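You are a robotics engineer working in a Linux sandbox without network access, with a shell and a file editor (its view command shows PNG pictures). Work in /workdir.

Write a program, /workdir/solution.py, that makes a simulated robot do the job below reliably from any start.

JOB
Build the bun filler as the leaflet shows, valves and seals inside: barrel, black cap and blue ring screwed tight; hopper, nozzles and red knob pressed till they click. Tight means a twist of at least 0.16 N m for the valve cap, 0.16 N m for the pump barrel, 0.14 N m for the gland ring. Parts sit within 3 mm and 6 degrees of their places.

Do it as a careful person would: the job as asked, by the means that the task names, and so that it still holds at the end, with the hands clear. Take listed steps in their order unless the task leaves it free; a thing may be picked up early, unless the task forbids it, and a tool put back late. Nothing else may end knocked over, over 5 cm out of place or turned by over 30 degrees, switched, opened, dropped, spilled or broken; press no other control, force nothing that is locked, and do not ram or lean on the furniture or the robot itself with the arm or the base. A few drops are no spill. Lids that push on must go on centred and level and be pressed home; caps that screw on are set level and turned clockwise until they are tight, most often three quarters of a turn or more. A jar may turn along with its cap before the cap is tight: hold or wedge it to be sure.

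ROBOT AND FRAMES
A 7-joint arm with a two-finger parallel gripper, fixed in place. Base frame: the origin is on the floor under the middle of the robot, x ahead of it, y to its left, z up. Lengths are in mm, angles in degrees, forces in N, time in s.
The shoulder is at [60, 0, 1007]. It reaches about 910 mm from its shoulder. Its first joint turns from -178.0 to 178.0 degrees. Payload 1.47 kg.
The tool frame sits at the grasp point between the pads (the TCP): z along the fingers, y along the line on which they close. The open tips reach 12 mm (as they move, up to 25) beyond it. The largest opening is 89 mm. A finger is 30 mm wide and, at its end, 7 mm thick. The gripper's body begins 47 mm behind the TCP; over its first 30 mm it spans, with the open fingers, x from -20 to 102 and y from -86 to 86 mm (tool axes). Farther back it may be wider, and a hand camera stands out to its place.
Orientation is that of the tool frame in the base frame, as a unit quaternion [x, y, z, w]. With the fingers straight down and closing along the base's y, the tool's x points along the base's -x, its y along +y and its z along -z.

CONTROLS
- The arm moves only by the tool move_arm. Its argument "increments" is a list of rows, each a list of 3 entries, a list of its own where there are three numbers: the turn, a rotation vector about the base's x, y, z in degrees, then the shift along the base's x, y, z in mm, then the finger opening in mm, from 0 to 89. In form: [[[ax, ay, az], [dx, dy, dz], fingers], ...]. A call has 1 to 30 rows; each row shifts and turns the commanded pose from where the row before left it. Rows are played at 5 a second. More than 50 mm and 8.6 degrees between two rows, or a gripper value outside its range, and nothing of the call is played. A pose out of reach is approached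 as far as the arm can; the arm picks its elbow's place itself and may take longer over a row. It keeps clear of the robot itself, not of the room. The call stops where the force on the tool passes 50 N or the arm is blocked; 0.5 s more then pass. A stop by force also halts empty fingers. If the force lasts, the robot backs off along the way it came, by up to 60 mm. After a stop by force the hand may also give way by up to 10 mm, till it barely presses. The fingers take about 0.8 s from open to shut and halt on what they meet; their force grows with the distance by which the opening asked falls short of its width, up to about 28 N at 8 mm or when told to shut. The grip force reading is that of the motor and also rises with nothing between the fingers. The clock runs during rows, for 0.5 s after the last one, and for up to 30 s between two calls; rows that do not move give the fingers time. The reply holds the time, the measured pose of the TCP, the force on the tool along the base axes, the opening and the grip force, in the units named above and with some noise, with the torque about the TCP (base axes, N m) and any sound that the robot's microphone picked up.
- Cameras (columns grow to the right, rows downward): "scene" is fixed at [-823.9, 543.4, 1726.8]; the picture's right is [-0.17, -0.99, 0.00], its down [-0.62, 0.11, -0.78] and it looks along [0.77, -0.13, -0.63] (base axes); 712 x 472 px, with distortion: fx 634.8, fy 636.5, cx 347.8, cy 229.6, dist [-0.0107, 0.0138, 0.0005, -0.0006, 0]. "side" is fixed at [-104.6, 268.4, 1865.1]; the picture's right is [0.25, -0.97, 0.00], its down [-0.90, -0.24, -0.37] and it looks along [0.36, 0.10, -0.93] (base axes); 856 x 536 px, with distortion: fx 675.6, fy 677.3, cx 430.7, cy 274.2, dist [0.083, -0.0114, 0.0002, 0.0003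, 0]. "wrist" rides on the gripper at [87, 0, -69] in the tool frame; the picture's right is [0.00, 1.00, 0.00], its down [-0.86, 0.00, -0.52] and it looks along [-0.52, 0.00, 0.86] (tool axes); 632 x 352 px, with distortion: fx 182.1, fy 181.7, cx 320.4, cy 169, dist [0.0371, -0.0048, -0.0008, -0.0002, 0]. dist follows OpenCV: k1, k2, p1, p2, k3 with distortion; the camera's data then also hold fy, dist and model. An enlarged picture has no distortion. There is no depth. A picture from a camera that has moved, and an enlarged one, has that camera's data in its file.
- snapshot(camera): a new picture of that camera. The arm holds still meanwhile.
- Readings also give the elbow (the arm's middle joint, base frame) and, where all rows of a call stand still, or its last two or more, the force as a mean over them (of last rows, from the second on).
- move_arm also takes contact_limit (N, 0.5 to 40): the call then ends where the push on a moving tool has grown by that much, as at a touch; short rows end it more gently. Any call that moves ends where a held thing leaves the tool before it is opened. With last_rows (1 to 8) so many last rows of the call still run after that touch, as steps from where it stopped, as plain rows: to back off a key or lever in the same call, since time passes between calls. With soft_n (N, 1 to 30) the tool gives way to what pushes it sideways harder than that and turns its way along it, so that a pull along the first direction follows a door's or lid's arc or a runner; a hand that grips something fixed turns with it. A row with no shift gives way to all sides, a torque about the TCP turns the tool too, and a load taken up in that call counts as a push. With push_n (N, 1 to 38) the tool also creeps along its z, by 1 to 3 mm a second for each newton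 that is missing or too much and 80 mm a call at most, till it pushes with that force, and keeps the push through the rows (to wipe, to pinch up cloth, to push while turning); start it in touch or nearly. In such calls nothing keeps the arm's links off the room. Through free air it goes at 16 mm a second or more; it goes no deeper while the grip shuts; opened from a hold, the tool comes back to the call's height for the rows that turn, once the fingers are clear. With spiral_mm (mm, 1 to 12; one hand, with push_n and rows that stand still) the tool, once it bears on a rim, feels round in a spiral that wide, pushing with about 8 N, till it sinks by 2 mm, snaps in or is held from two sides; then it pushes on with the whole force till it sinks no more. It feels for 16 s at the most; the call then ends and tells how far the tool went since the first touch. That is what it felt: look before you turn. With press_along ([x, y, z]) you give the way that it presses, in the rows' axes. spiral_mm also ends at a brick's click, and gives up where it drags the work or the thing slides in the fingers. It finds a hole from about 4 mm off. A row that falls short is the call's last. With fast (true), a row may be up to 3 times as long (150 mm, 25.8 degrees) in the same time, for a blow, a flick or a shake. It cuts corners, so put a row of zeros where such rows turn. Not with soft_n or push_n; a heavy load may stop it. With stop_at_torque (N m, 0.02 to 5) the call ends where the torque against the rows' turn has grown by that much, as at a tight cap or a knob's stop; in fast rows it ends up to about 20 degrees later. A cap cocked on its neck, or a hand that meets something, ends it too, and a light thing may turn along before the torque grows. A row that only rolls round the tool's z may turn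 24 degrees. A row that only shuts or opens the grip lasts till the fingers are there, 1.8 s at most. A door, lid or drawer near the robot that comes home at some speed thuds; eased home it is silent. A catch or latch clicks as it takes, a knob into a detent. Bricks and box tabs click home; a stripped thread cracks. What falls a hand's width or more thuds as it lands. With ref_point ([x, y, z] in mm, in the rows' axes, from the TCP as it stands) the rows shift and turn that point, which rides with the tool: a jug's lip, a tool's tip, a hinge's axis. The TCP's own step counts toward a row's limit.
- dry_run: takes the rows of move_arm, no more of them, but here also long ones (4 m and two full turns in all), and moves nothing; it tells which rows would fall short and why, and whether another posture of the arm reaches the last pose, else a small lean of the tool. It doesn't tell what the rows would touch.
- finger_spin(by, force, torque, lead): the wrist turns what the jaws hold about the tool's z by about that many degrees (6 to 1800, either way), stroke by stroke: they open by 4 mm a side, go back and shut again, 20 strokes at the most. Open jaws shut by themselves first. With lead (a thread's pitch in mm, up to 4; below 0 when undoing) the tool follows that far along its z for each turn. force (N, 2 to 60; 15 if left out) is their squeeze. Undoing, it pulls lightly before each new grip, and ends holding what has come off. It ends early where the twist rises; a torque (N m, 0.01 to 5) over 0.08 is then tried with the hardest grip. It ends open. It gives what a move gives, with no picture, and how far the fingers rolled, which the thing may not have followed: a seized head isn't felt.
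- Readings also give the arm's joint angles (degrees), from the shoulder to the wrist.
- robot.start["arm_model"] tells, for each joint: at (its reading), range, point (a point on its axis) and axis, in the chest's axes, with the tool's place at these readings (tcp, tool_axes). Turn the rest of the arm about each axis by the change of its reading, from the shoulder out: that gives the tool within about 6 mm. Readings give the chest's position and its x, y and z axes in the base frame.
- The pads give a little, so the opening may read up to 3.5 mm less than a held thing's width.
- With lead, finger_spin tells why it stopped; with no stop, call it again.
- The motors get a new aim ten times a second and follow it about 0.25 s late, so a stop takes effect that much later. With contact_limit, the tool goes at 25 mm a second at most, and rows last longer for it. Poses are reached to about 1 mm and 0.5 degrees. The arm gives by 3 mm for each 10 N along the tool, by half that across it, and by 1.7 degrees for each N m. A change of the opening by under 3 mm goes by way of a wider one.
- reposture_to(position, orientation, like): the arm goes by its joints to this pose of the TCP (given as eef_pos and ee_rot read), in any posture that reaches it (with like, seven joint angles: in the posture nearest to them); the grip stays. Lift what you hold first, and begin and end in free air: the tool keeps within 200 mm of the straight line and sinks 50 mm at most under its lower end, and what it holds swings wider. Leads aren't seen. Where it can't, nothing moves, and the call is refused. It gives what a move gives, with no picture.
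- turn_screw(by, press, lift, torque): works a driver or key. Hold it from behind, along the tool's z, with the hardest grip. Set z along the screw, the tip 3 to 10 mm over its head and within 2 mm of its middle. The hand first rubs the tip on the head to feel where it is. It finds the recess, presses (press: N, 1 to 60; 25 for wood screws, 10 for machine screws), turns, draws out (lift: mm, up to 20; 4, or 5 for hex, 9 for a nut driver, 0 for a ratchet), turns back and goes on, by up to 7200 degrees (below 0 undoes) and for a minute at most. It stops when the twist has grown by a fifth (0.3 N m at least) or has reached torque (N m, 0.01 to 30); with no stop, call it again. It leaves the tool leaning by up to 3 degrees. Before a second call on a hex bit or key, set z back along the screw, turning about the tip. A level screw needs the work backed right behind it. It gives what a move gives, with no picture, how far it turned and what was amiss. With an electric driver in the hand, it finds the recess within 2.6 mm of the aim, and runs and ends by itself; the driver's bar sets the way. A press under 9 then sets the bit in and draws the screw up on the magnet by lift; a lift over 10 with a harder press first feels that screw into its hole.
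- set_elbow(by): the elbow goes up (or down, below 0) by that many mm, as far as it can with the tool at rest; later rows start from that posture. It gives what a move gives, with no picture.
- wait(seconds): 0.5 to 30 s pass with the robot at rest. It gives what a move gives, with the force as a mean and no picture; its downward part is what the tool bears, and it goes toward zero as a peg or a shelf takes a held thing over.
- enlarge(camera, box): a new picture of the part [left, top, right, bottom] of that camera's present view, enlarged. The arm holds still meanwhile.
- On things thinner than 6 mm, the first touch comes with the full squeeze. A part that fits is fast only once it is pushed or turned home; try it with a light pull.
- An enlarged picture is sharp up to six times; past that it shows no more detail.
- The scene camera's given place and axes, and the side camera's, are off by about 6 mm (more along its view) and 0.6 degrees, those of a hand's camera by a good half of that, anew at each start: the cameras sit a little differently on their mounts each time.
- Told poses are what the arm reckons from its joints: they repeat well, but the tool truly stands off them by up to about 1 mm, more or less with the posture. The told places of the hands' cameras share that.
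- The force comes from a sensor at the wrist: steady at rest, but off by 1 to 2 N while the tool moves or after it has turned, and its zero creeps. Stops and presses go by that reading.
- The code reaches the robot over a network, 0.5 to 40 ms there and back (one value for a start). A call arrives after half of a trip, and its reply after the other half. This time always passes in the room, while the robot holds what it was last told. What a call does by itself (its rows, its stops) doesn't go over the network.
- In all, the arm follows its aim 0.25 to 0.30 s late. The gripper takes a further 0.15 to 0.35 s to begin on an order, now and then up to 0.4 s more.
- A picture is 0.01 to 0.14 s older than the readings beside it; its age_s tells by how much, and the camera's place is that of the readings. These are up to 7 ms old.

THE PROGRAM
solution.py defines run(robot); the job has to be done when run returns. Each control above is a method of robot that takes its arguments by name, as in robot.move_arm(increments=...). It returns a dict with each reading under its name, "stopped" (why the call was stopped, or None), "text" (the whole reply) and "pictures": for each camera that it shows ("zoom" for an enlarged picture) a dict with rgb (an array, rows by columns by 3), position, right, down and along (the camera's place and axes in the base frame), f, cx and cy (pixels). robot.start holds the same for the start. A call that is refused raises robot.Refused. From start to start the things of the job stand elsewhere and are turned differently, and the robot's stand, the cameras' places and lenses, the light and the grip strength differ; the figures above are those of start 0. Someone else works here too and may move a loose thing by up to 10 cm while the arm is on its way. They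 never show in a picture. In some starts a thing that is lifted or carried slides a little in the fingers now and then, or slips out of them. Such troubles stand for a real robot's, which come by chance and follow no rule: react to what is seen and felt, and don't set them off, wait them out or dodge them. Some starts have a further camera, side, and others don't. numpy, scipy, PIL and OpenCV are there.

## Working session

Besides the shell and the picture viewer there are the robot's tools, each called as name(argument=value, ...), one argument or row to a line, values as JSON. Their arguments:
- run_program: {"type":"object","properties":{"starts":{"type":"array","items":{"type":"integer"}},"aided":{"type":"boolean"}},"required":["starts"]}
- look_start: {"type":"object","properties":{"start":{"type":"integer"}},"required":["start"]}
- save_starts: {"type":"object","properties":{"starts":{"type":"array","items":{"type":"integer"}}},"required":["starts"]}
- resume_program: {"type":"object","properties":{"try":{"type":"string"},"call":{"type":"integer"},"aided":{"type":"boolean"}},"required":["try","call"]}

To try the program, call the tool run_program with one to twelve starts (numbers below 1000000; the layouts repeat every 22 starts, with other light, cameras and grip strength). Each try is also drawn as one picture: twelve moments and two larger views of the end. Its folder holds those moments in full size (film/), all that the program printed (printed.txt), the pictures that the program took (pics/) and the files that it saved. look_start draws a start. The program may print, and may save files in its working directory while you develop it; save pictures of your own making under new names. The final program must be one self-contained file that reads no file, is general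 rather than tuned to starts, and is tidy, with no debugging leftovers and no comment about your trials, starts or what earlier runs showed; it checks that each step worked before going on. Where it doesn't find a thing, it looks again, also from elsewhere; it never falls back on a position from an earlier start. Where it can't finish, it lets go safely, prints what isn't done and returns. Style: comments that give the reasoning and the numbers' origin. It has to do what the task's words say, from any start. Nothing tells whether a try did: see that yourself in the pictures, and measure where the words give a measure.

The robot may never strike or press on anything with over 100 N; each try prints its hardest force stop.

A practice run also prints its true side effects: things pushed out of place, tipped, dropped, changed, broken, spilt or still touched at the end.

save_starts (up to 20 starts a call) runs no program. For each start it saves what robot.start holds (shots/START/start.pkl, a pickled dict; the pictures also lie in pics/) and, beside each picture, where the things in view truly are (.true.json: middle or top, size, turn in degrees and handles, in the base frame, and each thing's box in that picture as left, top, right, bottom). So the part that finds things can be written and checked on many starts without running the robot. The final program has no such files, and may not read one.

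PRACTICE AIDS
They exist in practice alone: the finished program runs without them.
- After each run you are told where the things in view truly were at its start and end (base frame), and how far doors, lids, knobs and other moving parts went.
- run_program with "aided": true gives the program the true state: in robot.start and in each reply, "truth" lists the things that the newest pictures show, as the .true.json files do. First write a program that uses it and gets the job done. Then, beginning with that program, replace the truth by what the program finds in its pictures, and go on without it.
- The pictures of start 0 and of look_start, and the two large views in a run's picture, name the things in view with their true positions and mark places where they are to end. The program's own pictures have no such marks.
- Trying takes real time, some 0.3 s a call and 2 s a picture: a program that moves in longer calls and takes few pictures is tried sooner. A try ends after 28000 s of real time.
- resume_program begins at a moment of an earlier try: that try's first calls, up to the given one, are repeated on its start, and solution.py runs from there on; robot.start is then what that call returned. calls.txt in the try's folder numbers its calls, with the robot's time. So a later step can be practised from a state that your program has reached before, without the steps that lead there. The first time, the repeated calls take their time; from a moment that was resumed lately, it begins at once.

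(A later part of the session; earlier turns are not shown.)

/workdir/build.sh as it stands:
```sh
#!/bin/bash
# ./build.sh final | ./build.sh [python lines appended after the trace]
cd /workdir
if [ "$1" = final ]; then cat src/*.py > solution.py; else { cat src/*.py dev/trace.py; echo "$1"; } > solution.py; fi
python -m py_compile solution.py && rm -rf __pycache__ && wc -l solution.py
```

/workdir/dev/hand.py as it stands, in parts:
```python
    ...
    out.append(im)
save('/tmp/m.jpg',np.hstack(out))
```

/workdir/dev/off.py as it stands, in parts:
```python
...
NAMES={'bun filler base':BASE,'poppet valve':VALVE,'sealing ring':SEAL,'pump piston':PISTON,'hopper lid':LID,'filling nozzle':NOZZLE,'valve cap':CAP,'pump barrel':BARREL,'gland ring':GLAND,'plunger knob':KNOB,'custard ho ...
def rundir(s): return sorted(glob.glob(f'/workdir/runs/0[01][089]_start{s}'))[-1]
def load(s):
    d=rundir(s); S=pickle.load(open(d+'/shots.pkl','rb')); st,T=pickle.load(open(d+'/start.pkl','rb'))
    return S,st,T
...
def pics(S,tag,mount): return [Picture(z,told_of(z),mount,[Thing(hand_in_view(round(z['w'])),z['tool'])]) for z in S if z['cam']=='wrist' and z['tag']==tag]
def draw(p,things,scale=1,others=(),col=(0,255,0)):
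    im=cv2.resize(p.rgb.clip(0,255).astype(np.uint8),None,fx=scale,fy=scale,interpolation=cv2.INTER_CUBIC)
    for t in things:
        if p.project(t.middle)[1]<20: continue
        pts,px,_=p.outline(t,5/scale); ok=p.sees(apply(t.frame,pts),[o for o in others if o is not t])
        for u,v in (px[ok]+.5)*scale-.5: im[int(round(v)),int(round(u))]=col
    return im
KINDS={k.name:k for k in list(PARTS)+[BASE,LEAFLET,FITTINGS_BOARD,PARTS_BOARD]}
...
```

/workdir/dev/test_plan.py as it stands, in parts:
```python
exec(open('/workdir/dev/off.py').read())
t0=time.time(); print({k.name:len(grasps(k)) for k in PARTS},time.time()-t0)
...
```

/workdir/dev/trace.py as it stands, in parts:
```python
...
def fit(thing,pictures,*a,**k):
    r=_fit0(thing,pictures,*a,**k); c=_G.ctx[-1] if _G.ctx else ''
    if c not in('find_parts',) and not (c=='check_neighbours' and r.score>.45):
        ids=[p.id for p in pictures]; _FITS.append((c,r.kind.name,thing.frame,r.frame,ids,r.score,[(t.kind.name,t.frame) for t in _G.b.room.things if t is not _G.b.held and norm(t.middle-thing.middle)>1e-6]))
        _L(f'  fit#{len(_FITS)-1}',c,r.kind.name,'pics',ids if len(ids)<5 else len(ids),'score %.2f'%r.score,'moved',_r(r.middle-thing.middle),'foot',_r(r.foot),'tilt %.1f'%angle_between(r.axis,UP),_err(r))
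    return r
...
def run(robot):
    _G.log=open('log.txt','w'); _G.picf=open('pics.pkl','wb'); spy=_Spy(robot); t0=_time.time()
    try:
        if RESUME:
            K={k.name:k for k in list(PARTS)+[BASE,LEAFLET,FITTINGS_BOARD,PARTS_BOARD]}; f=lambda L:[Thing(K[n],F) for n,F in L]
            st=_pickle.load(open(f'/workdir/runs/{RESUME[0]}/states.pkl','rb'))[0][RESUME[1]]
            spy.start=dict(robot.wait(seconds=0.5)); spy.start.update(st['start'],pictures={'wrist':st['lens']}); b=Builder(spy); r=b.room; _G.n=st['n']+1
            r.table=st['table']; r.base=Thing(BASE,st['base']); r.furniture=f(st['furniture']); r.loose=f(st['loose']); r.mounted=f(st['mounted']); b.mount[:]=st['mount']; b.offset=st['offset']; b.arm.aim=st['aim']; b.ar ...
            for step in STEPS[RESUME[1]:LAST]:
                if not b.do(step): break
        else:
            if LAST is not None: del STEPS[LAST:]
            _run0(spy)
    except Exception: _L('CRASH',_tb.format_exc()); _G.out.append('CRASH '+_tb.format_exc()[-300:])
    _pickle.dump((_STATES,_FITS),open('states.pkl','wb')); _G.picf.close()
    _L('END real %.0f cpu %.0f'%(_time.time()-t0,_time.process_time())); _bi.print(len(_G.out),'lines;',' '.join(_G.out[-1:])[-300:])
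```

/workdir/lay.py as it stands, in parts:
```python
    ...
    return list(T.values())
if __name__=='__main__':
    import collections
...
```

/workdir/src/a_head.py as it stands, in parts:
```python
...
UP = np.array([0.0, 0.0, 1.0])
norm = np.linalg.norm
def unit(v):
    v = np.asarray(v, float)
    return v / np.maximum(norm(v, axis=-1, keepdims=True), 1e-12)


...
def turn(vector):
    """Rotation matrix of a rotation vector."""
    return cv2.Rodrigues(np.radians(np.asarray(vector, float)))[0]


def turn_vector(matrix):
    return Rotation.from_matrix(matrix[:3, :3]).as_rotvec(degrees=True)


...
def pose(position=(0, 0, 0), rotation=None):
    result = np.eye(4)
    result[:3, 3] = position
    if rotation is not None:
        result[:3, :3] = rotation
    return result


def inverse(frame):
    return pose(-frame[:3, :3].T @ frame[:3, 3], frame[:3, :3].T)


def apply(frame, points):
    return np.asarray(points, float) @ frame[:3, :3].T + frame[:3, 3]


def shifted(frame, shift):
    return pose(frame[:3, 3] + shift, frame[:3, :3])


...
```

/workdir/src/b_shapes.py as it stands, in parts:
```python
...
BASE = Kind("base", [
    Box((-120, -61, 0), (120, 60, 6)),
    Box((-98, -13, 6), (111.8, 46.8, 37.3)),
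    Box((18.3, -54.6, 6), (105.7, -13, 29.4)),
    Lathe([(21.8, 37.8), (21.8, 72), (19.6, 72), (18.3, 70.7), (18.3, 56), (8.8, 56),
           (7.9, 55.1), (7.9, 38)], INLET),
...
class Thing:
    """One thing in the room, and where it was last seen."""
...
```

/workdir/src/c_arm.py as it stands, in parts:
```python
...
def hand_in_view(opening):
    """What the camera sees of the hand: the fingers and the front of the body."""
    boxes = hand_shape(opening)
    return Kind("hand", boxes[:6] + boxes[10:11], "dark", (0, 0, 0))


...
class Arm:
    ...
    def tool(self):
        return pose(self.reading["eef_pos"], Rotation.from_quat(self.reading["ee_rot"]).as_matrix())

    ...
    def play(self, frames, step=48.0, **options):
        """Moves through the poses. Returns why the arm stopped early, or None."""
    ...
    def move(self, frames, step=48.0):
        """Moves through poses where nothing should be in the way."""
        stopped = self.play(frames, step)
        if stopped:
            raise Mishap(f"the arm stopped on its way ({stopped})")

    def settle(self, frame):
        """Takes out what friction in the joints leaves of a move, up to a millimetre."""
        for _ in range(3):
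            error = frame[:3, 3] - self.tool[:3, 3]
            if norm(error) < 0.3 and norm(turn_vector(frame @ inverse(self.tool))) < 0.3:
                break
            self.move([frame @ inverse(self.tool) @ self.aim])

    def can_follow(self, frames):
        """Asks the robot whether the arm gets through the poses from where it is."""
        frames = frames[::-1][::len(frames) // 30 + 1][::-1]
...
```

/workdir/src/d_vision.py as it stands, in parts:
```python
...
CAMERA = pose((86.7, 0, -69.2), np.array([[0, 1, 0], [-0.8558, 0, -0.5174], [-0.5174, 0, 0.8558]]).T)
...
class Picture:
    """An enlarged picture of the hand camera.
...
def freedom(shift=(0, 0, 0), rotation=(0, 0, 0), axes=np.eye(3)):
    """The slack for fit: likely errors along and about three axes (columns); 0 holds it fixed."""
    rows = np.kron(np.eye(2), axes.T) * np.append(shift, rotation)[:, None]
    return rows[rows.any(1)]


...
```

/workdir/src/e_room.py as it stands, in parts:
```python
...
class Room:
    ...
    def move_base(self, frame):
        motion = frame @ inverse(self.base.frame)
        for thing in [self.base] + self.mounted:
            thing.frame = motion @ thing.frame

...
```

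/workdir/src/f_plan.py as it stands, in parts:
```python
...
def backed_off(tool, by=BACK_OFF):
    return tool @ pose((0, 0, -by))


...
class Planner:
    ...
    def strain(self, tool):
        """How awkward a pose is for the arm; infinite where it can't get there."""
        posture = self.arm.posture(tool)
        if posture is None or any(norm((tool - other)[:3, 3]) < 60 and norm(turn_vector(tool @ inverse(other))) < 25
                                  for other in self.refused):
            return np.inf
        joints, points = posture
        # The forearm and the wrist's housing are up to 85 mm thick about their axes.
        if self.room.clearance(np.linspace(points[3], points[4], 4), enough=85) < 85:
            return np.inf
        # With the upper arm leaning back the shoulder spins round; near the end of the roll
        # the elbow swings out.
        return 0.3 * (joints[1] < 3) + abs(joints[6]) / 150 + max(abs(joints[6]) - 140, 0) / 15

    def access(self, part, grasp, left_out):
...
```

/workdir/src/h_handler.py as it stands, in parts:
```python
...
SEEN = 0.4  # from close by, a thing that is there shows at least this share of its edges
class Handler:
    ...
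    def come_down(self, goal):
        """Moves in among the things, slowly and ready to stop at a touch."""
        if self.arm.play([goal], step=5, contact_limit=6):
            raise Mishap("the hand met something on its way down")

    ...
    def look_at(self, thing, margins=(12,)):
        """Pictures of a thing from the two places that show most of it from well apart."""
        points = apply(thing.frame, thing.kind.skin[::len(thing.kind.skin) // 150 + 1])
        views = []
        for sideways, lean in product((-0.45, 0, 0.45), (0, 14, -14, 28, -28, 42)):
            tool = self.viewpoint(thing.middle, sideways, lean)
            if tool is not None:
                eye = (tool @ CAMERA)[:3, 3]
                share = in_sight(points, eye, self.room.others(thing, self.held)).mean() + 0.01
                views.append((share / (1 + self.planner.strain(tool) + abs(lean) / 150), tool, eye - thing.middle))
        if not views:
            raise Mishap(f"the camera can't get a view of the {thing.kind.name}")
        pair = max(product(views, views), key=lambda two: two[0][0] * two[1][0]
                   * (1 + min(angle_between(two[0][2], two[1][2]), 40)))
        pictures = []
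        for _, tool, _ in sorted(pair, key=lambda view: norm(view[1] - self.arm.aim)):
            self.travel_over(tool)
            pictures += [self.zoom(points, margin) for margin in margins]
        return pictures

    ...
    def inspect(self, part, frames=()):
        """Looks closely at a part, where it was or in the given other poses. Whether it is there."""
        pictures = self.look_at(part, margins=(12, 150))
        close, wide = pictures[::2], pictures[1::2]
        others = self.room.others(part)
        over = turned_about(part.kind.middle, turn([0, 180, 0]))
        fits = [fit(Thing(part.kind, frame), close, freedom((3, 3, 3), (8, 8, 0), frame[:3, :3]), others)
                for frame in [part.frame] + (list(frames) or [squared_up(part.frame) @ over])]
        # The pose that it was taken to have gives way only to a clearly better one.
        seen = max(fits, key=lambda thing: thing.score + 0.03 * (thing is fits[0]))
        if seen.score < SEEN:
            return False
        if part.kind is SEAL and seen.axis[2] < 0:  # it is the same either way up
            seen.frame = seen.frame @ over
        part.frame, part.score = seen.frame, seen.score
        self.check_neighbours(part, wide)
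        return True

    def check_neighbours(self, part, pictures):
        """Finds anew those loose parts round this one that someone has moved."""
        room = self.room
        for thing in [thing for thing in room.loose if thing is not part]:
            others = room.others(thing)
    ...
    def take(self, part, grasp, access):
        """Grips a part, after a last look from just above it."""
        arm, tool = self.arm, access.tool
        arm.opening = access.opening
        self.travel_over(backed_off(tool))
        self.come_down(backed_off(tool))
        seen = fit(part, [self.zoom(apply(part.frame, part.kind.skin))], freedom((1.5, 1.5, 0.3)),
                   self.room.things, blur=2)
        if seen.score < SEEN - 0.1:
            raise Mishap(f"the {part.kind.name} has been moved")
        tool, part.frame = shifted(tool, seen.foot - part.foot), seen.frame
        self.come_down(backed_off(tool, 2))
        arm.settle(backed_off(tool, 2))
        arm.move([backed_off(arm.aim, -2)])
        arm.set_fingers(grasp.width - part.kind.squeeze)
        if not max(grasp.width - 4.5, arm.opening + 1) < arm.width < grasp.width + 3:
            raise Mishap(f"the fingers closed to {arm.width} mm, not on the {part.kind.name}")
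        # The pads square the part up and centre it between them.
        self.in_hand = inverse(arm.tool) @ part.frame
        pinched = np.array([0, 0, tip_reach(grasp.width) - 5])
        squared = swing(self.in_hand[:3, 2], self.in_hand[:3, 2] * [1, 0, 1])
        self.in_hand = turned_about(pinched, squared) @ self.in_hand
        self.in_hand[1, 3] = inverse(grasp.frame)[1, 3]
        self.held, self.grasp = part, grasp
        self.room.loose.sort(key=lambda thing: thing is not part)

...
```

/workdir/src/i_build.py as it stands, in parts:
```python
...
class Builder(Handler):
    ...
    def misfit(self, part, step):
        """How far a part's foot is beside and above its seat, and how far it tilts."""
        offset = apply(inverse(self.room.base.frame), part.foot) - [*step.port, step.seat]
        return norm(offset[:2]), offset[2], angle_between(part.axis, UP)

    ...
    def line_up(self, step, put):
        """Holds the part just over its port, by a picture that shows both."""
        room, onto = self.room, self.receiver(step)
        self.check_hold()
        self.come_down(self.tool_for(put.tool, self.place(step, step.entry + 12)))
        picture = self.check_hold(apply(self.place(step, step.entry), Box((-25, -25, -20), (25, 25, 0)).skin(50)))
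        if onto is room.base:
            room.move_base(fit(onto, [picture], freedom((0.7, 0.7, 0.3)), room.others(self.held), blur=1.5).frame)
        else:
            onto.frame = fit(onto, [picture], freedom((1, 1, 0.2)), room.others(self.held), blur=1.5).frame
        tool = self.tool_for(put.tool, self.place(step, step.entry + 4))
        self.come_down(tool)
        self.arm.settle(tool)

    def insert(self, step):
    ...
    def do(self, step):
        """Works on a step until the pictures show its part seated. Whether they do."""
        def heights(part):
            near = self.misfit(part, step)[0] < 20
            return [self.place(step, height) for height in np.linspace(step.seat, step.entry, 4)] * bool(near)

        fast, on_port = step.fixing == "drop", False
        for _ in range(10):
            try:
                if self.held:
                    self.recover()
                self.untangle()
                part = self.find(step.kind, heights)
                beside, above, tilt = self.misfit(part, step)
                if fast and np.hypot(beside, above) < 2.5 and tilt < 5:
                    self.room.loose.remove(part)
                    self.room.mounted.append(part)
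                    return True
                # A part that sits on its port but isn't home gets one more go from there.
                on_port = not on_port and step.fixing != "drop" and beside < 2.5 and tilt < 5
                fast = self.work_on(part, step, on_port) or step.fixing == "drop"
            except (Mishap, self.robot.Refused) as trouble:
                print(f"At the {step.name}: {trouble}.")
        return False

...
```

```bash
cd /workdir && grep -n "STEP" runs/011_start2/log.txt; awk '/==== STEP 0/{p=1} p' runs/011_start2/log.txt | cut -c1-200 | head -80
```

```text
47:  76   84.9 ==== STEP 0 inlet valve
100: 127  190.4 ==== STEP 1 outlet valve
  76   84.9 ==== STEP 0 inlet valve
  78  116.3     . move_a 26 [499.4, 159.8, 933.4] F [-1.6, 1.3, 0.4] w 88.8 0.0 q [26, 12, -8, 105, 4, 76, 9]
  82  118.5     . move_a 7 [524.5, -49.8, 933.6] F [-1.3, 1.3, 0.5] w 88.8 0.0 q [11, 12, -17, 105, 0, 76, -13]
  84  118.5   fit#9 inspect valve pics [25, 27] score 0.69 moved [-0.1, -0.1, 0.6] foot [504.3, 53.3, 740.3] tilt 0.4 ERR [-0.8, -0.8, 0.8] true tilt 0
  84  118.5   fit#10 inspect valve pics [25, 27] score 0.36 moved [1.0, 0.1, -1.1] foot [504.3, 53.4, 774.7] tilt 176.1 ERR [0.4, -0.6, -0.9] true tilt 0
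  84  118.5  > to_seat p0 g[0.0, 0.0, 49.9] c0.0 take [7.0, 448.0, 790.0, 0.0, -0.0, 0.0] o28 c0.0 put [63.0, 425.0, 838.0, -0.0, 0.0, 0.0] o28 c0.7 cpu 0.4
  86  121.7     . move_a 5 [504.3, 54.0, 898.2] F [-1.1, 1.7, -0.1] w 28.3 0.2 q [19, 1, -11, 127, 0, 51, 0]
  87  124.8     . move_a 13 cont=6 [504.8, 54.3, 833.4] F [-0.3, -0.2, 0.3] w 28.3 0.1 q [18, 8, -11, 131, 2, 41, -1]
  88  124.8   fit#11 take valve pics [29] score 0.69 moved [0.1, 0.3, -0.0] foot [504.4, 53.6, 740.3] tilt 0.4 ERR [-0.7, -0.5, 0.8] true tilt 0
  89  127.2     . move_a 9 cont=6 [504.5, 53.7, 790.1] F [0.0, -0.1, -0.6] w 28.3 0.0 q [17, 13, -10, 132, 4, 34, -2]
  90  128.0     . move_a 1 [505.5, 54.7, 792.5] F [0.6, 0.0, -0.1] w 28.3 0.1 q [17, 13, -10, 132, 4, 34, -2]
  91  128.8     . move_a 1 [504.3, 53.2, 792.2] F [-0.3, -0.6, -0.6] w 28.3 0.1 q [17, 13, -10, 132, 3, 34, -2]
  92  129.5     . move_a 1 [504.4, 53.4, 792.3] F [0.1, -0.2, 0.1] w 28.3 0.0 q [17, 13, -10, 133, 4, 34, -3]
  93  130.3     . move_a 1 [504.6, 53.5, 790.1] F [-0.1, -0.2, 0.0] w 28.3 0.1 q [17, 13, -10, 133, 4, 34, -3]
  94  131.8     . move_a 2 [504.6, 53.5, 790.1] F [0.0, -0.1, -0.1] w 12.0 22.5 q [17, 13, -10, 133, 4, 34, -3]
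  95  133.6     . move_a 6 cont=10 [504.5, 53.6, 815.3] F [0.0, -0.3, -0.7] w 12.0 22.2 q [17, 10, -10, 132, 3, 38, -2]
  97  137.2     . move_a 14 [253.6, 379.4, 937.5] F [0.4, -0.3, -0.9] w 12.0 21.8 q [43, -6, 18, 128, 2, 57, -2]
  98  137.2   fit#12 hover base pics [30] score 0.65 moved [-0.1, -0.2, 0.0] foot [310.2, 416.3, 739.6] tilt 0.0 ERR [-0.9, -0.9, 0.1] true tilt 0
  99  137.2   fit#13 check_hold valve pics [31] score 0.57 moved [0.0, -0.4, -0.3] foot [252.9, 378.6, 887.7] tilt 1.1 ERR [0.0, -1.3, 0.2] true tilt 0
  99  137.2  > check_hold in hand [-0.5, 0.1, 0.1] axis [0.7, 0.2, -0.0] cpu 0.0
 100  140.7     . move_a 14 cont=6 [253.2, 378.8, 872.0] F [-0.2, -0.2, -0.1] w 12.0 21.9 q [43, -1, 19, 135, 0, 44, 0]
 101  140.7   fit#14 check_hold valve pics [32] score 0.56 moved [-0.0, -0.1, -0.1] foot [253.4, 379.0, 822.0] tilt 0.1 ERR [-0.7, -1.2, 0.4] true tilt 1
 101  140.7  > check_hold in hand [-0.6, 0.1, 0.2] axis [0.8, 0.3, -0.0] cpu 0.0
 101  140.7   fit#15 line_up base pics [32] score 0.57 moved [0.2, -0.2, 0.1] foot [310.5, 416.0, 739.7] tilt 0.0 ERR [-0.7, -1.1, 0.2] true tilt 0
 102  141.7     . move_a 2 cont=6 [253.5, 378.9, 864.5] F [0.2, -0.2, 0.0] w 12.0 22.1 q [43, 0, 19, 136, 0, 43, 0]
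 103  142.5     . move_a 1 [253.4, 378.7, 865.5] F [0.4, -0.3, 0.0] w 12.0 22.5 q [43, 0, 19, 135, 0, 43, 0]
 104  143.2     . move_a 1 [253.4, 378.7, 865.4] F [0.2, -0.3, 0.0] w 12.0 22.1 q [43, 0, 19, 135, 0, 43, 0]
 105  144.0     . move_a 1 [253.6, 379.2, 866.5] F [0.7, 0.1, -0.5] w 12.0 21.8 q [43, 0, 19, 135, 0, 44, 0]
 106  145.5     . move_a 5 cont=4 [252.2, 378.2, 857.9] F [-0.5, -0.2, 0.0] w 12.0 22.1 q [43, 0, 19, 136, 0, 42, 0]
 107  147.1     . move_a 5 cont=4 [252.8, 378.6, 850.2] F [0.0, 0.0, -0.4] w 12.0 22.2 q [43, 1, 19, 136, -1, 41, 1]
 108  148.7     . move_a 5 cont=4 [253.1, 378.9, 842.6] F [-0.1, -0.8, 0.6] w 12.0 21.8 q [43, 2, 19, 137, -1, 39, 1]
 109  149.8     . move_a 3 cont=4 [253.1, 378.6, 837.5] F [-0.2, 0.2, 0.0] w 12.0 22.1 q [43, 3, 19, 137, -2, 38, 1]
 109  149.8  > lower short -0.4 off [-0.0, -0.1] cpu 0.0
 110  151.2     . move_a 2 [253.1, 378.6, 837.5] F [-0.3, 0.0, -0.1] w 27.6 0.0 q [43, 2, 19, 137, -2, 38, 1]
 111  152.9     . move_a 6 [252.2, 377.9, 883.5] F [-0.4, -0.2, 0.4] w 27.6 0.0 q [43, -2, 19, 135, 0, 46, 0]
 113  154.6     . move_a 5 [218.3, 309.6, 975.8] F [0.0, -0.2, -0.4] w 27.6 0.1 q [51, -36, 10, 151, 8, 50, -6]
 117  156.4     . move_a 6 [351.7, 337.4, 971.1] F [0.1, -0.1, 0.3] w 27.6 0.1 q [42, 6, 8, 106, -3, 80, -10]
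 119  156.4   fit#16 inspect valve pics [33, 35] score 0.68 moved [1.4, 0.5, 0.3] foot [255.9, 379.4, 778.1] tilt 3.3 ERR [0.8, -1.1, 0.5] true tilt 0
 119  156.4   fit#17 inspect valve pics [33, 35] score 0.68 moved [1.4, 0.5, 0.3] foot [255.9, 379.4, 778.1] tilt 3.3 ERR [0.8, -1.1, 0.5] true tilt 0
 119  156.4   fit#18 inspect valve pics [33, 35] score 0.49 moved [-1.1, -0.3, 1.7] foot [250.8, 378.4, 790.9] tilt 5.2 ERR [-1.7, -1.8, 13.2] true tilt 0
 119  156.4   fit#19 inspect valve pics [33, 35] score 0.53 moved [0.9, -0.4, -4.5] foot [255.7, 378.1, 796.0] tilt 4.0 ERR [0.3, -1.9, 18.4] true tilt 0
 119  156.4   fit#20 inspect valve pics [33, 35] score 0.40 moved [-0.6, -0.7, -1.5] foot [251.8, 377.5, 810.2] tilt 3.6 ERR [-1.2, -2.3, 32.6] true tilt 0
 119  156.4  > to_seat None cpu 6.2
 119  156.4  > aside None cpu 33.2
 119  156.4 PRINT At the inlet valve: the hand can't get at the valve.
 121  188.2     . move_a 5 [262.3, 394.2, 991.0] F [-0.1, 0.2, 0.1] w 27.6 0.1 q [48, 5, 14, 104, -1, 83, 0]
 125  190.4     . move_a 8 [195.4, 263.3, 989.8] F [-0.2, 0.4, -0.5] w 27.6 0.0 q [54, -63, 7, 168, 11, 47, -8]
 127  190.4   fit#21 inspect valve pics [37, 39] score 0.66 moved [-1.0, -0.8, -0.5] foot [253.8, 378.2, 777.5] tilt 0.6 ERR [-0.2, -1.8, -0.0] true tilt 0
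 127  190.4   fit#22 inspect valve pics [37, 39] score 0.66 moved [0.5, -0.2, -0.2] foot [253.9, 378.4, 777.5] tilt 0.4 ERR [-0.1, -1.7, -0.0] true tilt 0
 127  190.4   fit#23 inspect valve pics [37, 39] score 0.48 moved [-0.7, -3.4, 0.9] foot [253.5, 375.1, 790.0] tilt 2.2 ERR [-1.3, -5.0, 12.4] true tilt 0
 127  190.4   fit#24 inspect valve pics [37, 39] score 0.27 moved [1.2, 0.3, 1.6] foot [253.3, 376.9, 802.1] tilt 7.5 ERR [0.6, -1.3, 24.4] true tilt 0
 127  190.4   fit#25 inspect valve pics [37, 39] score 0.12 moved [-1.6, -0.9, 2.4] foot [252.7, 376.2, 814.2] tilt 5.4 ERR [-2.2, -2.5, 36.5] true tilt 0
 127  190.4   DONE inlet valve [0.5, -0.2, 0.6]
 127  190.4 ==== STEP 1 outlet valve
 129  194.7     . move_a 15 [651.1, 356.6, 937.2] F [-0.2, -0.2, 0.6] w 27.6 0.0 q [29, 52, 3, 43, -2, 83, 9]
 133  196.7     . move_a 7 [731.1, 160.7, 937.2] F [-0.2, 0.2, -0.1] w 27.6 0.0 q [12, 52, 2, 43, -1, 83, -8]
 135  196.7   fit#26 inspect valve pics [41, 43] score 0.63 moved [0.5, -0.5, 1.2] foot [724.2, 271.7, 748.4] tilt 0.2 ERR [-0.8, -0.4, 0.8] true tilt 0
 135  196.7   fit#27 inspect valve pics [41, 43] score 0.36 moved [1.2, -0.1, -0.9] foot [724.1, 271.7, 782.3] tilt 176.8 ERR [-0.1, 0.0, -1.2] true tilt 0
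 135  196.7   fit#28 check_neighbours nozzle pics [42] score 0.44 moved [0.4, -0.6, 0.1] foot [541.5, 137.1, 746.8] tilt 1.2 ERR [-0.4, -0.9, -0.7] true tilt 0
 135  196.7  > to_seat p6 g[-2.6, 0.0, 51.5] c1.3 take [22.0, 715.0, 800.0, -10.0, -1.0, -6.0] o28 c0.1 put [59.0, 571.0, 830.0, -0.0, -0.0, -6.0] o28 c0.3 cpu 0.3
 137  199.1     . move_a 5 [717.4, 270.7, 911.1] F [-0.5, 0.2, -0.2] w 27.6 0.2 q [22, 50, 0, 52, -1, 71, 11]
 138  202.5     . move_a 14 cont=6 [717.6, 270.4, 842.8] F [0.3, 0.2, 0.0] w 27.6 0.0 q [22, 53, 0, 59, -1, 61, 11]
 139  202.5   fit#29 take valve pics [45] score 0.62 moved [0.3, 0.2, -0.0] foot [724.5, 271.9, 748.4] tilt 0.2 ERR [-0.6, -0.2, 0.8] true tilt 0
 140  204.9     . move_a 9 cont=6 [722.1, 270.6, 799.8] F [0.0, -0.2, -0.2] w 27.6 0.1 q [22, 57, 0, 59, -1, 57, 11]
 141  205.6     . move_a 1 [722.3, 271.6, 802.2] F [-0.1, -0.3, 0.1] w 27.6 0.1 q [22, 56, 0, 60, -2, 57, 11]
 142  206.4     . move_a 1 [721.1, 271.7, 800.8] F [-0.5, -0.4, 0.1] w 27.6 0.1 q [22, 57, 0, 59, -1, 57, 11]
 143  207.1     . move_a 1 [722.1, 271.5, 801.6] F [-0.2, -0.3, 0.2] w 27.6 0.0 q [22, 57, 0, 59, -1, 58, 11]
 144  207.9     . move_a 1 [722.3, 271.5, 800.4] F [0.3, -0.2, -0.1] w 27.6 0.0 q [22, 57, 0, 59, -1, 58, 11]
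 145  209.4     . move_a 2 [722.2, 271.5, 800.4] F [-0.3, 0.1, 0.1] w 12.0 24.5 q [22, 57, 0, 59, -2, 58, 10]
 146  211.2     . move_a 6 cont=10 [722.6, 271.6, 825.9] F [0.2, 0.0, -0.1] w 12.0 25.1 q [22, 55, 0, 57, -1, 60, 10]
 148  214.9     . move_a 15 [354.2, 488.3, 939.6] F [0.2, -0.3, 0.0] w 12.0 25.3 q [43, 16, 17, 102, -6, 55, 4]
 149  214.9   fit#30 hover base pics [46] score 0.64 moved [-0.5, -0.2, -0.1] foot [309.9, 415.8, 739.6] tilt 0.0 ERR [-1.2, -1.3, 0.0] true tilt 0
 150  214.9   fit#31 check_hold valve pics [47] score 0.62 moved [0.0, -0.3, -0.6] foot [355.2, 490.0, 887.4] tilt 0.6 ERR [0.2, -1.0, 0.8] true tilt 0
 150  214.9  > check_hold in hand [-0.6, 0.2, 1.1] axis [0.6, 0.0, 0.1] cpu 0.0
 151  218.8     . move_a 16 cont=6 [353.1, 488.5, 864.4] F [0.1, 0.2, 0.2] w 12.0 25.2 q [46, 21, 13, 109, -7, 43, 5]
 152  218.8   fit#32 check_hold valve pics [48] score 0.63 moved [-0.0, -0.1, -0.3] foot [354.6, 490.4, 811.7] tilt 0.2 ERR [-0.6, -1.7, 0.1] true tilt 1
 152  218.8  > check_hold in hand [-0.7, 0.2, 1.3] axis [0.5, -0.0, 0.0] cpu 0.0
 152  218.8   fit#33 line_up base pics [48] score 0.52 moved [0.3, -0.1, -0.2] foot [310.2, 415.7, 739.4] tilt 0.0 ERR [-0.9, -1.4, -0.2] true tilt 0
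 153  219.9     . move_a 2 cont=6 [353.0, 488.6, 856.4] F [-0.4, 0.1, 0.2] w 12.0 25.4 q [46, 22, 13, 109, -7, 42, 5]
 154  220.6     . move_a 1 [354.1, 488.7, 858.5] F [-0.3, 0.2, -0.1] w 12.0 25.5 q [46, 22, 13, 109, -7, 43, 4]
```

```bash
cd /workdir && python - <<'E'
import re
def sub(f,a,b):
    s=open(f).read(); assert s.count(a)==1,(f,a,s.count(a)); open(f,'w').write(s.replace(a,b))
sub('src/c_arm.py','''        for _ in range(3):
            error = frame[:3, 3] - self.tool[:3, 3]
            if norm(error) < 0.3 and norm(turn_vector(frame @ inverse(self.tool))) < 0.3:
                break
            self.move([frame @ inverse(self.tool) @ self.aim])
''','''        for _ in range(3):
            shift, rotation = (frame - self.tool)[:3, 3], turn_vector(frame @ inverse(self.tool))
            if norm(shift) < 0.45 and norm(rotation) < 0.4:
                break
            # Once a joint breaks loose it goes a little farther than asked.
            aim = pose(self.aim[:3, 3] + 0.6 * shift, turn(0.6 * rotation) @ self.aim[:3, :3])
            self.move([aim, aim])
''')
sub('src/h_handler.py','''        if self.arm.play([goal], step=5, contact_limit=6):
''','''        back = (self.arm.aim - goal)[:3, 3]
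        # Stopped from full speed the hand would run on by 2 mm, so the last rows grow shorter.
        frames = [shifted(goal, left * unit(back)) for left in (6, 3, 1.2, 0.3, 0) if left <= norm(back)]
        if self.arm.play(frames, step=5, contact_limit=6):
''')
sub('src/h_handler.py','''        self.come_down(backed_off(tool, 2))
        arm.settle(backed_off(tool, 2))
        arm.move([backed_off(arm.aim, -2)])
''','''        self.come_down(tool)
        arm.settle(tool)
''')
sub('src/h_handler.py','''        self.check_neighbours(part, wide)
        return True
''','''        self.check_neighbours(part, wide)
        if norm(part.middle - self.room.base.middle) < BASE.radius + 60:
            base = fit(self.room.base, pictures, freedom((2, 2, 0.5), (0, 0, 1)), self.room.things, blur=2)
            if base.score > SEEN:
                self.room.move_base(base.frame)
        return True
''')
sub('src/h_handler.py','''                views.append((share / (1 + self.planner.strain(tool) + abs(lean) / 150), tool, eye - thing.middle))
''','''                worth = share / (1 + self.planner.strain(tool) + abs(lean) / 150)
                views.append((worth, tool, eye - thing.middle))
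''')
sub('src/f_plan.py','''        return 0.3 * (joints[1] < 3) + abs(joints[6]) / 150 + max(abs(joints[6]) - 140, 0) / 15
''','''        return max(8 - joints[1], 0) / 40 + abs(joints[6]) / 150 + max(abs(joints[6]) - 140, 0) / 15
''')
sub('src/i_build.py','''        """How far a part's foot is beside and above its seat, and how far it tilts."""
        offset = apply(inverse(self.room.base.frame), part.foot) - [*step.port, step.seat]
''','''        """How far a part's top, which is never hidden, is beside and above its place, and its tilt."""
        top = part.kind.height * UP
        offset = apply(inverse(self.room.base.frame) @ part.frame, top) - top - [*step.port, step.seat]
''')
sub('src/i_build.py','np.hypot(beside, above) < 2.5 and tilt < 5','beside < 3 and abs(above) < 2.5 and tilt < 6')
E
cat > dev/fits.py <<'E'
"""python dev/fits.py RUN fit# fit# .. | pN (picture N plain) -> /tmp/m.jpg"""
exec(open('/workdir/dev/off.py').read())
d=glob.glob('/workdir/runs/'+sys.argv[1]+'*')[0]; ST,F=pickle.load(open(d+'/states.pkl','rb')); mount=list(ST.values())[0]['mount']
P=[]; f=open(d+'/pics.pkl','rb')
while True:
    try: P.append(pickle.load(f))
    except Exception: break
def pic(i):
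    z=dict(P[i]); z['rgb']=cv2.imdecode(z['png'],1); s=[Thing(hand_in_view(round(z['w'])),z['told']@inverse(CAMERA))]
    p=Picture(z,z['told'],mount,s); p.load=z['load'] and Thing(KINDS[z['load'][0]],z['load'][1]); p.raw=z['rgb']; p.truth=z['truth']; return p
if __name__=='__main__':
    ims=[]
    for a in sys.argv[2:]:
        if a[0]=='p': ims.append(pic(int(a[1:])).raw.copy()); cv2.putText(ims[-1],a,(5,20),0,.7,(255,255,0),2); continue
        c,k,f0,f1,ids,sc,oth=F[int(a)]
        for i in ids[:2]:
            p=pic(i)
            if p.load and c!='check_hold': p.screens.append(p.load)
            p.rgb=p.raw; im=draw(p,[Thing(KINDS[k],f1)],1,[Thing(KINDS[n],x) for n,x in oth if not(n==k and norm((x-f0)[:3,3])<45)]); cv2.putText(im,f'#{a} p{i} {c} {sc:.2f}',(5,20),0,.7,(255,255,0),2); ims.append(im)
    W=640; ims=[cv2.resize(i,(W,int(W*352/632)),interpolation=cv2.INTER_AREA) for i in ims]
    n=1 if len(ims)==1 else 2
    while len(ims)%n: ims.append(0*ims[0])
    cv2.imwrite('/tmp/m.jpg',np.vstack([np.hstack(ims[i:i+n]) for i in range(0,len(ims),n)])[...,::-1],[1,92])
E
./build.sh ""
```

```text
1853 solution.py
```

run_program(
  starts=[2,4],
  aided=true,
)

```text
start 2: the program ran to its end; ended at 3294 s after 3643 calls; force stops 0; side effects: none; picture: runs/012_start2/film.png
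truly, at the start (base frame, mm): bun filler base middle [312.0, 417.0, 776.0], turned 48.0 degrees; poppet valve middle [726.0, 272.0, 766.0], turned 37.0 degrees; sealing ring middle [51.0, 593.0, 758.0], turned -49.0 degrees; poppet valve middle [506.0, 54.0, 758.0], turned 162.0 degrees; sealing ring middle [104.0, 532.0, 758.0], turned -49.0 degrees; pump piston middle [665.0, 274.0, 810.0], turned -42.0 degrees; hopper lid middle [203.0, 580.0, 764.0], turned -162.0 degrees; filling nozzle middle [424.0, 361.0, 777.0], turned -63.0 degrees; filling nozzle middle [542.0, 138.0, 785.0], turned -21.0 degrees; valve cap middle [549.0, 198.0, 763.0], turned -119.0 degrees; pump barrel middle [668.0, 114.0, 793.0], turned 174.0 degrees; gland ring middle [575.0, -6.0, 748.0], turned 101.0 degrees; plunger knob middle [521.0, 398.0, 753.0], turned -14.0 degrees; custard hopper middle [215.0, 791.0, 795.0], turned 134.0 degrees; grey fittings board middle [605.0, 220.0, 749.0], turned -42.0 degrees
truly, at the end (base frame, mm): bun filler base middle [311.0, 418.0, 776.0], turned 48.0 degrees; poppet valve middle [356.0, 493.0, 796.0], turned 84.0 degrees; sealing ring middle [312.0, 445.0, 781.0], turned -75.0 degrees; poppet valve middle [254.0, 380.0, 796.0], turned -142.0 degrees; sealing ring middle [255.0, 380.0, 799.0], turned -72.0 degrees; pump piston middle [312.0, 444.0, 846.0], turned -5.0 degrees; hopper lid middle [251.0, 377.0, 926.0], turned -177.0 degrees; filling nozzle middle [424.0, 361.0, 777.0], turned -63.0 degrees; filling nozzle middle [542.0, 138.0, 785.0], turned -21.0 degrees; valve cap middle [356.0, 493.0, 807.0], turned -85.0 degrees; pump barrel middle [312.0, 444.0, 829.0], turned -136.0 degrees; gland ring middle [312.0, 444.0, 872.0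], turned 159.0 degrees; plunger knob middle [312.0, 444.0, 913.0], turned 5.0 degrees; custard hopper middle [254.0, 380.0, 857.0], turned -128.0 degrees
11 lines; Not done: lid, first nozzle, second nozzle.

start 4: the program ran to its end; ended at 1 s after 9 calls; force stops 0; side effects: none; picture: runs/012_start4/film.png
truly, at the start (base frame, mm): bun filler base middle [438.0, 506.0, 776.0], turned -40.0 degrees; poppet valve middle [622.0, 315.0, 766.0], turned 29.0 degrees; sealing ring middle [88.0, 588.0, 758.0], turned -41.0 degrees; poppet valve middle [759.0, 264.0, 766.0], turned -36.0 degrees; sealing ring middle [148.0, 535.0, 758.0], turned -41.0 degrees; pump piston middle [666.0, 305.0, 810.0], turned -45.0 degrees; hopper lid middle [219.0, 600.0, 764.0], turned -41.0 degrees; filling nozzle middle [454.0, 224.0, 785.0], turned 35.0 degrees; filling nozzle middle [392.0, 376.0, 777.0], turned 138.0 degrees; valve cap middle [616.0, 155.0, 763.0], turned 124.0 degrees; pump barrel middle [317.0, 423.0, 785.0], turned -136.0 degrees; gland ring middle [721.0, 99.0, 748.0], turned -129.0 degrees; plunger knob middle [626.0, 382.0, 760.0], turned -46.0 degrees; custard hopper middle [241.0, 802.0, 795.0], turned -10.0 degrees
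truly, at the end (base frame, mm): bun filler base middle [438.0, 506.0, 776.0], turned -40.0 degrees; poppet valve middle [622.0, 315.0, 766.0], turned 29.0 degrees; sealing ring middle [88.0, 588.0, 758.0], turned -41.0 degrees; poppet valve middle [759.0, 264.0, 766.0], turned -36.0 degrees; sealing ring middle [148.0, 535.0, 758.0], turned -41.0 degrees; pump piston middle [666.0, 305.0, 810.0], turned -45.0 degrees; hopper lid middle [219.0, 600.0, 764.0], turned -41.0 degrees; filling nozzle middle [454.0, 224.0, 785.0], turned 35.0 degrees; filling nozzle middle [392.0, 376.0, 777.0], turned 138.0 degrees; valve cap middle [616.0, 155.0, 763.0], turned 124.0 degrees; pump barrel middle [317.0, 423.0, 785.0], turned -136.0 degrees; gland ring middle [721.0, 99.0, 748.0], turned -129.0 degrees; plunger knob middle [626.0, 382.0, 760.0], turned -46.0 degrees; custard hopper middle [241.0, 802.0, 795.0], turned -10.0 degrees
3 lines; Not done: inlet valve, outlet valve, black cap, hopper seal, barrel seal, barrel, piston, blue ring, red knob, hopper, lid, first nozzle, second nozzle.
```

```bash
cd /workdir && cut -c1-330 runs/012_start4/log.txt; grep -E "STEP|PRINT|DONE| > |END|CRASH" runs/012_start2/log.txt | grep -v find_parts | cut -c1-190 | head -120
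```

```text
   1    0.8     . move_a 1 [389.8, -36.2, 1094.6] F [0.2, -0.2, -0.2] w 89.0 0.0 q [71, -52, -45, 119, -34, 100, -148]
   1    0.8  > table_azimuth 39.846586924891334 cpu 0.0
   2    0.8   DRY would fall short: row 10, 11, 12, 13, 14, 15, 16, 17, 18, 19, 20, 21, 22, 23, 24 (row 10: the arm would meet the robot's body; short by 4.0 mm and 5.0 degrees; another posture of the arm reaches the last pose)
   3    0.8   DRY would fall short: row 8, 9, 10, 11, 12, 13, 14, 15, 16, 17, 18, 19, 20, 21, 22, 23, 24, 25 (row 8: joint 7 at its end (1 is at the shoulder); short by 11.0 mm and 4.0 degrees; another posture of the arm reaches the last pose)
   4    0.8   DRY would fall short: row 10, 11, 12, 13, 14, 15, 16, 17, 18, 19, 20, 21, 22, 23, 24 (row 10: the arm would meet the robot's body; short by 4.0 mm and 5.0 degrees; another posture of the arm reaches the last pose)
   5    0.8   DRY would fall short: row 8, 9, 10, 11, 12, 13, 14, 15, 16, 17, 18, 19, 20, 21, 22, 23, 24, 25 (row 8: joint 7 at its end (1 is at the shoulder); short by 11.0 mm and 4.0 degrees; another posture of the arm reaches the last pose)
   5    0.8 PRINT Giving up: the arm has no way to where it should go.
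   6    0.8   DRY would fall short: row 10, 11, 12, 13, 14, 15, 16, 17, 18, 19, 20, 21, 22, 23, 24, 25 (row 10: the arm would meet the robot's body; short by 6.0 mm and 6.0 degrees; another posture of the arm reaches the last pose)
   7    0.8   DRY would fall short: row 8, 9, 10, 11, 12, 13, 14, 15, 16, 17, 18, 19, 20, 21, 22, 23, 24, 25 (row 8: joint 7 at its end (1 is at the shoulder); short by 10.0 mm and 4.0 degrees; another posture of the arm reaches the last pose)
   8    0.8   DRY would fall short: row 10, 11, 12, 13, 14, 15, 16, 17, 18, 19, 20, 21, 22, 23, 24, 25 (row 10: the arm would meet the robot's body; short by 6.0 mm and 6.0 degrees; another posture of the arm reaches the last pose)
   9    0.8   DRY would fall short: row 8, 9, 10, 11, 12, 13, 14, 15, 16, 17, 18, 19, 20, 21, 22, 23, 24, 25 (row 8: joint 7 at its end (1 is at the shoulder); short by 10.0 mm and 4.0 degrees; another posture of the arm reaches the last pose)
   9    0.8 PRINT The hand isn't clear: the arm has no way to where it should go.
   9    0.8 PRINT Not done: inlet valve, outlet valve, black cap, hopper seal, barrel seal, barrel, piston, blue ring, red knob, hopper, lid, first nozzle, second nozzle.
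   9    0.8 END real 5 cpu 1
   1    0.8  > table_azimuth 49.92780320875556 cpu 0.0
  76   84.8 ==== STEP 0 inlet valve
  84  119.6  > to_seat p0 g[0.0, 0.0, 49.9] c0.0 take [7.0, 448.0, 791.0, -0.0, 0.0, 0.0] o28 c0.0 put [63.0, 425.0, 838.0, 0.0, 0.0, 0.0] o28 c0.7 cpu 0.5
  98  140.6  > check_hold in hand [0.0, -0.0, 1.1] axis [0.7, 0.4, 0.0] cpu 0.0
 100  144.5  > check_hold in hand [0.0, -0.1, 1.2] axis [0.6, 0.6, -0.0] cpu 0.0
 108  154.8  > lower short -0.4 off [0.2, 0.3] cpu 0.0
 118  161.8   DONE inlet valve [0.1, 0.2, 0.5]
 118  161.8 ==== STEP 1 outlet valve
 126  168.1  > to_seat p6 g[-2.6, 0.0, 51.5] c1.3 take [22.0, 715.0, 799.0, -10.0, -1.0, -6.0] o28 c0.1 put [59.0, 571.0, 830.0, -0.0, -0.0, -6.0] o28 c0.3 cpu 0.4
 140  188.3  > check_hold in hand [0.0, -0.1, 0.3] axis [0.5, 0.4, 0.0] cpu 0.0
 142  192.6  > check_hold in hand [0.0, -0.1, 0.5] axis [0.4, 0.6, 0.0] cpu 0.0
 148  200.7  > lower short 19.3 off [0.1, 0.6] cpu 0.0
 148  200.7 PRINT The outlet valve stopped 19 mm short.
 150  202.2  > check_hold in hand [-0.9, 0.0, 0.4] axis [1.9, 0.5, 0.2] cpu 0.0
 152  203.2  > check_hold in hand [-1.0, 0.1, 0.5] axis [2.0, 0.3, 0.2] cpu 0.0
 160  213.3  > lower short 0.1 off [-0.2, 0.2] cpu 0.0
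 170  220.3   DONE outlet valve [0.4, 0.3, 1.0]
 170  220.3 ==== STEP 2 black cap
 178  225.8  > to_seat p0 g[0.0, 0.0, 34.5] c0.0 take [22.0, 526.0, 783.0, 10.0, -0.0, 0.0] o49 c0.1 put [59.0, 574.0, 835.0, 0.0, 0.0, 0.0] o49 c0.0 cpu 0.3
 191  244.6  > check_hold in hand [-0.2, 0.1, 0.4] axis [-0.1, 0.2, -0.0] cpu 0.0
 193  248.5  > check_hold in hand [-0.2, 0.1, 0.6] axis [-0.1, 0.2, -0.0] cpu 0.0
 202  258.4  > lower short -0.5 off [-0.1, 0.3] cpu 0.0
 205  260.6  > lower short 1.8 off [0.2, -0.3] cpu 0.0
 210  345.4  > screw True cpu 0.1
 220  354.7   DONE black cap [0.1, 0.4, 0.3]
 220  354.7 ==== STEP 3 hopper seal
 228  359.5  > to_seat p0 g[0.0, 0.0, 24.6] c0.0 take [85.0, 533.0, 780.0, -0.0, 0.0, 0.0] o51 c0.1 put [63.0, 426.0, 837.0, -0.0, 0.0, 0.0] o51 c0.5 cpu 0.6
 242  378.4  > check_hold in hand [0.2, 0.1, -0.8] axis [1.1, 0.5, 0.0] cpu 0.1
 244  382.3  > check_hold in hand [0.0, 0.1, -0.5] axis [1.1, 0.8, 0.0] cpu 0.0
 249  388.1  > lower short -0.3 off [0.3, -0.4] cpu 0.0
 259  395.2   DONE hopper seal [0.8, -0.2, 0.5]
 259  395.2 ==== STEP 4 barrel seal
 267  400.8  > to_seat p0 g[0.0, 0.0, 24.6] c0.0 take [91.0, 592.0, 780.0, -0.0, 0.0, 0.0] o51 c0.1 put [60.0, 509.0, 820.0, -0.0, 0.0, 0.0] o51 c0.3 cpu 0.2
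 281  420.4  > check_hold in hand [0.1, 0.1, -0.3] axis [1.1, 0.6, 0.0] cpu 0.0
 283  425.1  > check_hold in hand [-0.2, 0.1, 0.0] axis [1.3, 0.8, 0.0] cpu 0.0
 289  431.4  > lower short -0.4 off [0.3, 0.9] cpu 0.0
 299  438.3   DONE barrel seal [1.0, -0.2, 0.2]
 299  438.3 ==== STEP 5 barrel
 307  443.4  > to_seat p0 g[0.0, 0.0, 84.4] c0.0 take [11.0, 618.0, 831.0, 0.0, -0.0, 1.0] o50 c0.0 put [60.0, 509.0, 875.0, -0.0, 0.0, 0.0] o50 c0.0 cpu 0.2
 321  461.7  > check_hold in hand [0.5, -0.3, 0.3] axis [-0.2, 0.3, -0.0] cpu 0.0
 323  466.4  > check_hold in hand [0.8, -0.7, 0.1] axis [-0.3, 0.6, -0.0] cpu 0.0
 329  473.4  > lower short -0.8 off [0.3, -0.3] cpu 0.0
 331  474.9  > lower short 3.0 off [0.0, 0.0] cpu 0.0
 338  572.2  > screw True cpu 0.1
 348  580.2   DONE barrel [0.7, -1.1, 0.6]
 348  580.2 ==== STEP 6 piston
 356  586.1  > to_seat p0 g[0.0, 0.0, 118.9] c0.0 take [24.0, 663.0, 868.0, 0.0, -0.0, 0.0] o28 c0.0 put [60.0, 509.0, 904.0, -0.0, 0.0, 0.0] o28 c0.2 cpu 0.2
 369  601.5  > check_hold in hand [-0.5, 0.2, 0.4] axis [0.2, -0.1, -0.0] cpu 0.0
 371  603.4  > check_hold in hand [-0.4, 0.2, 0.5] axis [0.1, -0.1, -0.0] cpu 0.0
 379  613.5  > lower short -0.7 off [0.4, -0.2] cpu 0.0
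 390  628.2  > lower short -0.3 off [-0.4, -0.4] cpu 0.0
 400  635.4   DONE piston [0.3, 0.3, 0.8]
 400  635.4 ==== STEP 7 blue ring
 408  641.6  > to_seat p0 g[0.0, 0.0, 26.0] c0.0 take [-1.0, 514.0, 767.0, -0.0, 0.0, 1.0] o60 c0.2 put [60.0, 509.0, 896.0, 0.0, 0.0, 0.0] o60 c0.0 cpu 0.2
 422  663.3  > check_hold in hand [0.2, 0.1, -0.1] axis [-0.3, 0.0, -0.0] cpu 0.0
 424  665.2  > check_hold in hand [0.2, 0.1, -0.0] axis [-0.3, 0.0, -0.0] cpu 0.0
 431  674.4  > lower short 0.3 off [-0.3, -0.2] cpu 0.0
 433  677.6  > lower short 0.5 off [0.5, -0.3] cpu 0.0
 434  678.4  > lower short 3.0 off [0.0, 0.1] cpu 0.0
 440  777.6  > screw True cpu 0.1
 450  786.1   DONE blue ring [0.6, 0.5, 1.1]
 450  786.1 ==== STEP 8 red knob
 458  790.6  > to_seat p0 g[0.0, 0.0, 28.6] c0.0 take [41.0, 608.0, 768.0, 0.0, -0.0, 1.0] o48 c0.2 put [60.0, 509.0, 934.0, 0.0, 0.0, 0.0] o48 c0.0 cpu 0.2
 472  809.9  > check_hold in hand [-1.3, 0.1, 1.5] axis [0.9, 0.1, 0.0] cpu 0.0
 474  811.7  > check_hold in hand [-1.5, 0.1, 1.8] axis [1.1, 0.1, 0.0] cpu 0.0
 479  817.8  > lower short -0.2 off [0.2, -0.9] cpu 0.0
 486  823.0  > lower short 2.6 off [-0.1, -0.6] cpu 0.0
 486  823.0  > press True cpu 0.0
 496  830.5   DONE red knob [0.9, -0.6, 1.3]
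 496  830.5 ==== STEP 9 hopper
 504  836.2  > to_seat p-20 g[3.5, -54.0, 126.7] c4.8 take [81.0, 758.0, 866.0, -124.0, 18.0, -11.0] o23 c0.8 put [56.0, 423.0, 935.0, -3.0, 1.0, 20.0] o23 c0.0 cpu 1.2
 518  858.6  > check_hold in hand [3.9, 2.7, -2.4] axis [-2.4, -1.3, 0.9] cpu 0.0
 520  864.8  > check_hold in hand [4.0, 2.9, -2.5] axis [-2.4, -1.4, 0.9] cpu 0.0
 526  871.8  > lower short -0.6 off [0.3, 0.4] cpu 0.0
 531  875.7  > lower short 5.7 off [0.7, 1.1] cpu 0.0
 531  875.7  > press True cpu 0.0
 541  882.5   DONE hopper [1.4, -1.6, 0.7]
 541  882.5 ==== STEP 10 lid
 549  887.1  > to_seat p0 g[0.0, 0.0, 41.9] c0.0 take [76.0, 596.0, 790.0, -0.0, 0.0, -0.0] o42 c0.0 put [63.0, 426.0, 951.0, -0.0, 0.0, 0.0] o42 c0.4 cpu 0.4
 562  905.2  > check_hold in hand [-0.4, 0.2, -0.0] axis [0.2, -0.1, -0.0] cpu 0.0
 564  907.5  > check_hold in hand [-0.4, 0.2, -0.1] axis [0.2, -0.1, -0.0] cpu 0.0
 568  912.1  > lower short -1.0 off [-0.4, 0.4] cpu 0.0
 583  923.4  > lower short 4.2 off [0.1, 0.1] cpu 0.0
 586  927.9  > press False cpu 0.0
 596  935.9  > to_seat p0 g[0.0, 0.0, 41.9] c0.0 take [63.0, 424.0, 945.0, 0.0, -1.0, -0.0] o42 c0.5 put [63.0, 424.0, 951.0, 0.0, 0.0, 0.0] o42 c0.4 cpu 0.2
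 610  949.5  > check_hold in hand [-1.0, -0.1, 2.1] axis [1.6, 0.7, 0.0] cpu 0.0
 612  951.8  > check_hold in hand [-1.0, -0.1, 2.2] axis [1.8, 0.9, 0.0] cpu 0.0
 619  959.1  > lower short 0.2 off [-0.1, -0.1] cpu 0.0
 635  971.2  > lower short 6.0 off [0.8, 0.7] cpu 0.0
 638  976.3  > press False cpu 0.0
 648  984.1 PRINT The lid isn't where it was; looking for it.
 972 1224.6 PRINT At the lid: no lid is to be seen.
1353 1518.2 PRINT At the lid: no lid is to be seen.
1733 1812.3 PRINT At the lid: no lid is to be seen.
2115 2107.8 PRINT At the lid: no lid is to be seen.
2496 2402.0 PRINT At the lid: no lid is to be seen.
2877 2700.1 PRINT At the lid: no lid is to be seen.
3259 2993.9 PRINT At the lid: no lid is to be seen.
3640 3288.1 PRINT At the lid: no lid is to be seen.
3643 3293.8 PRINT Not done: lid, first nozzle, second nozzle.
3643 3293.8 END real 4195 cpu 209
```

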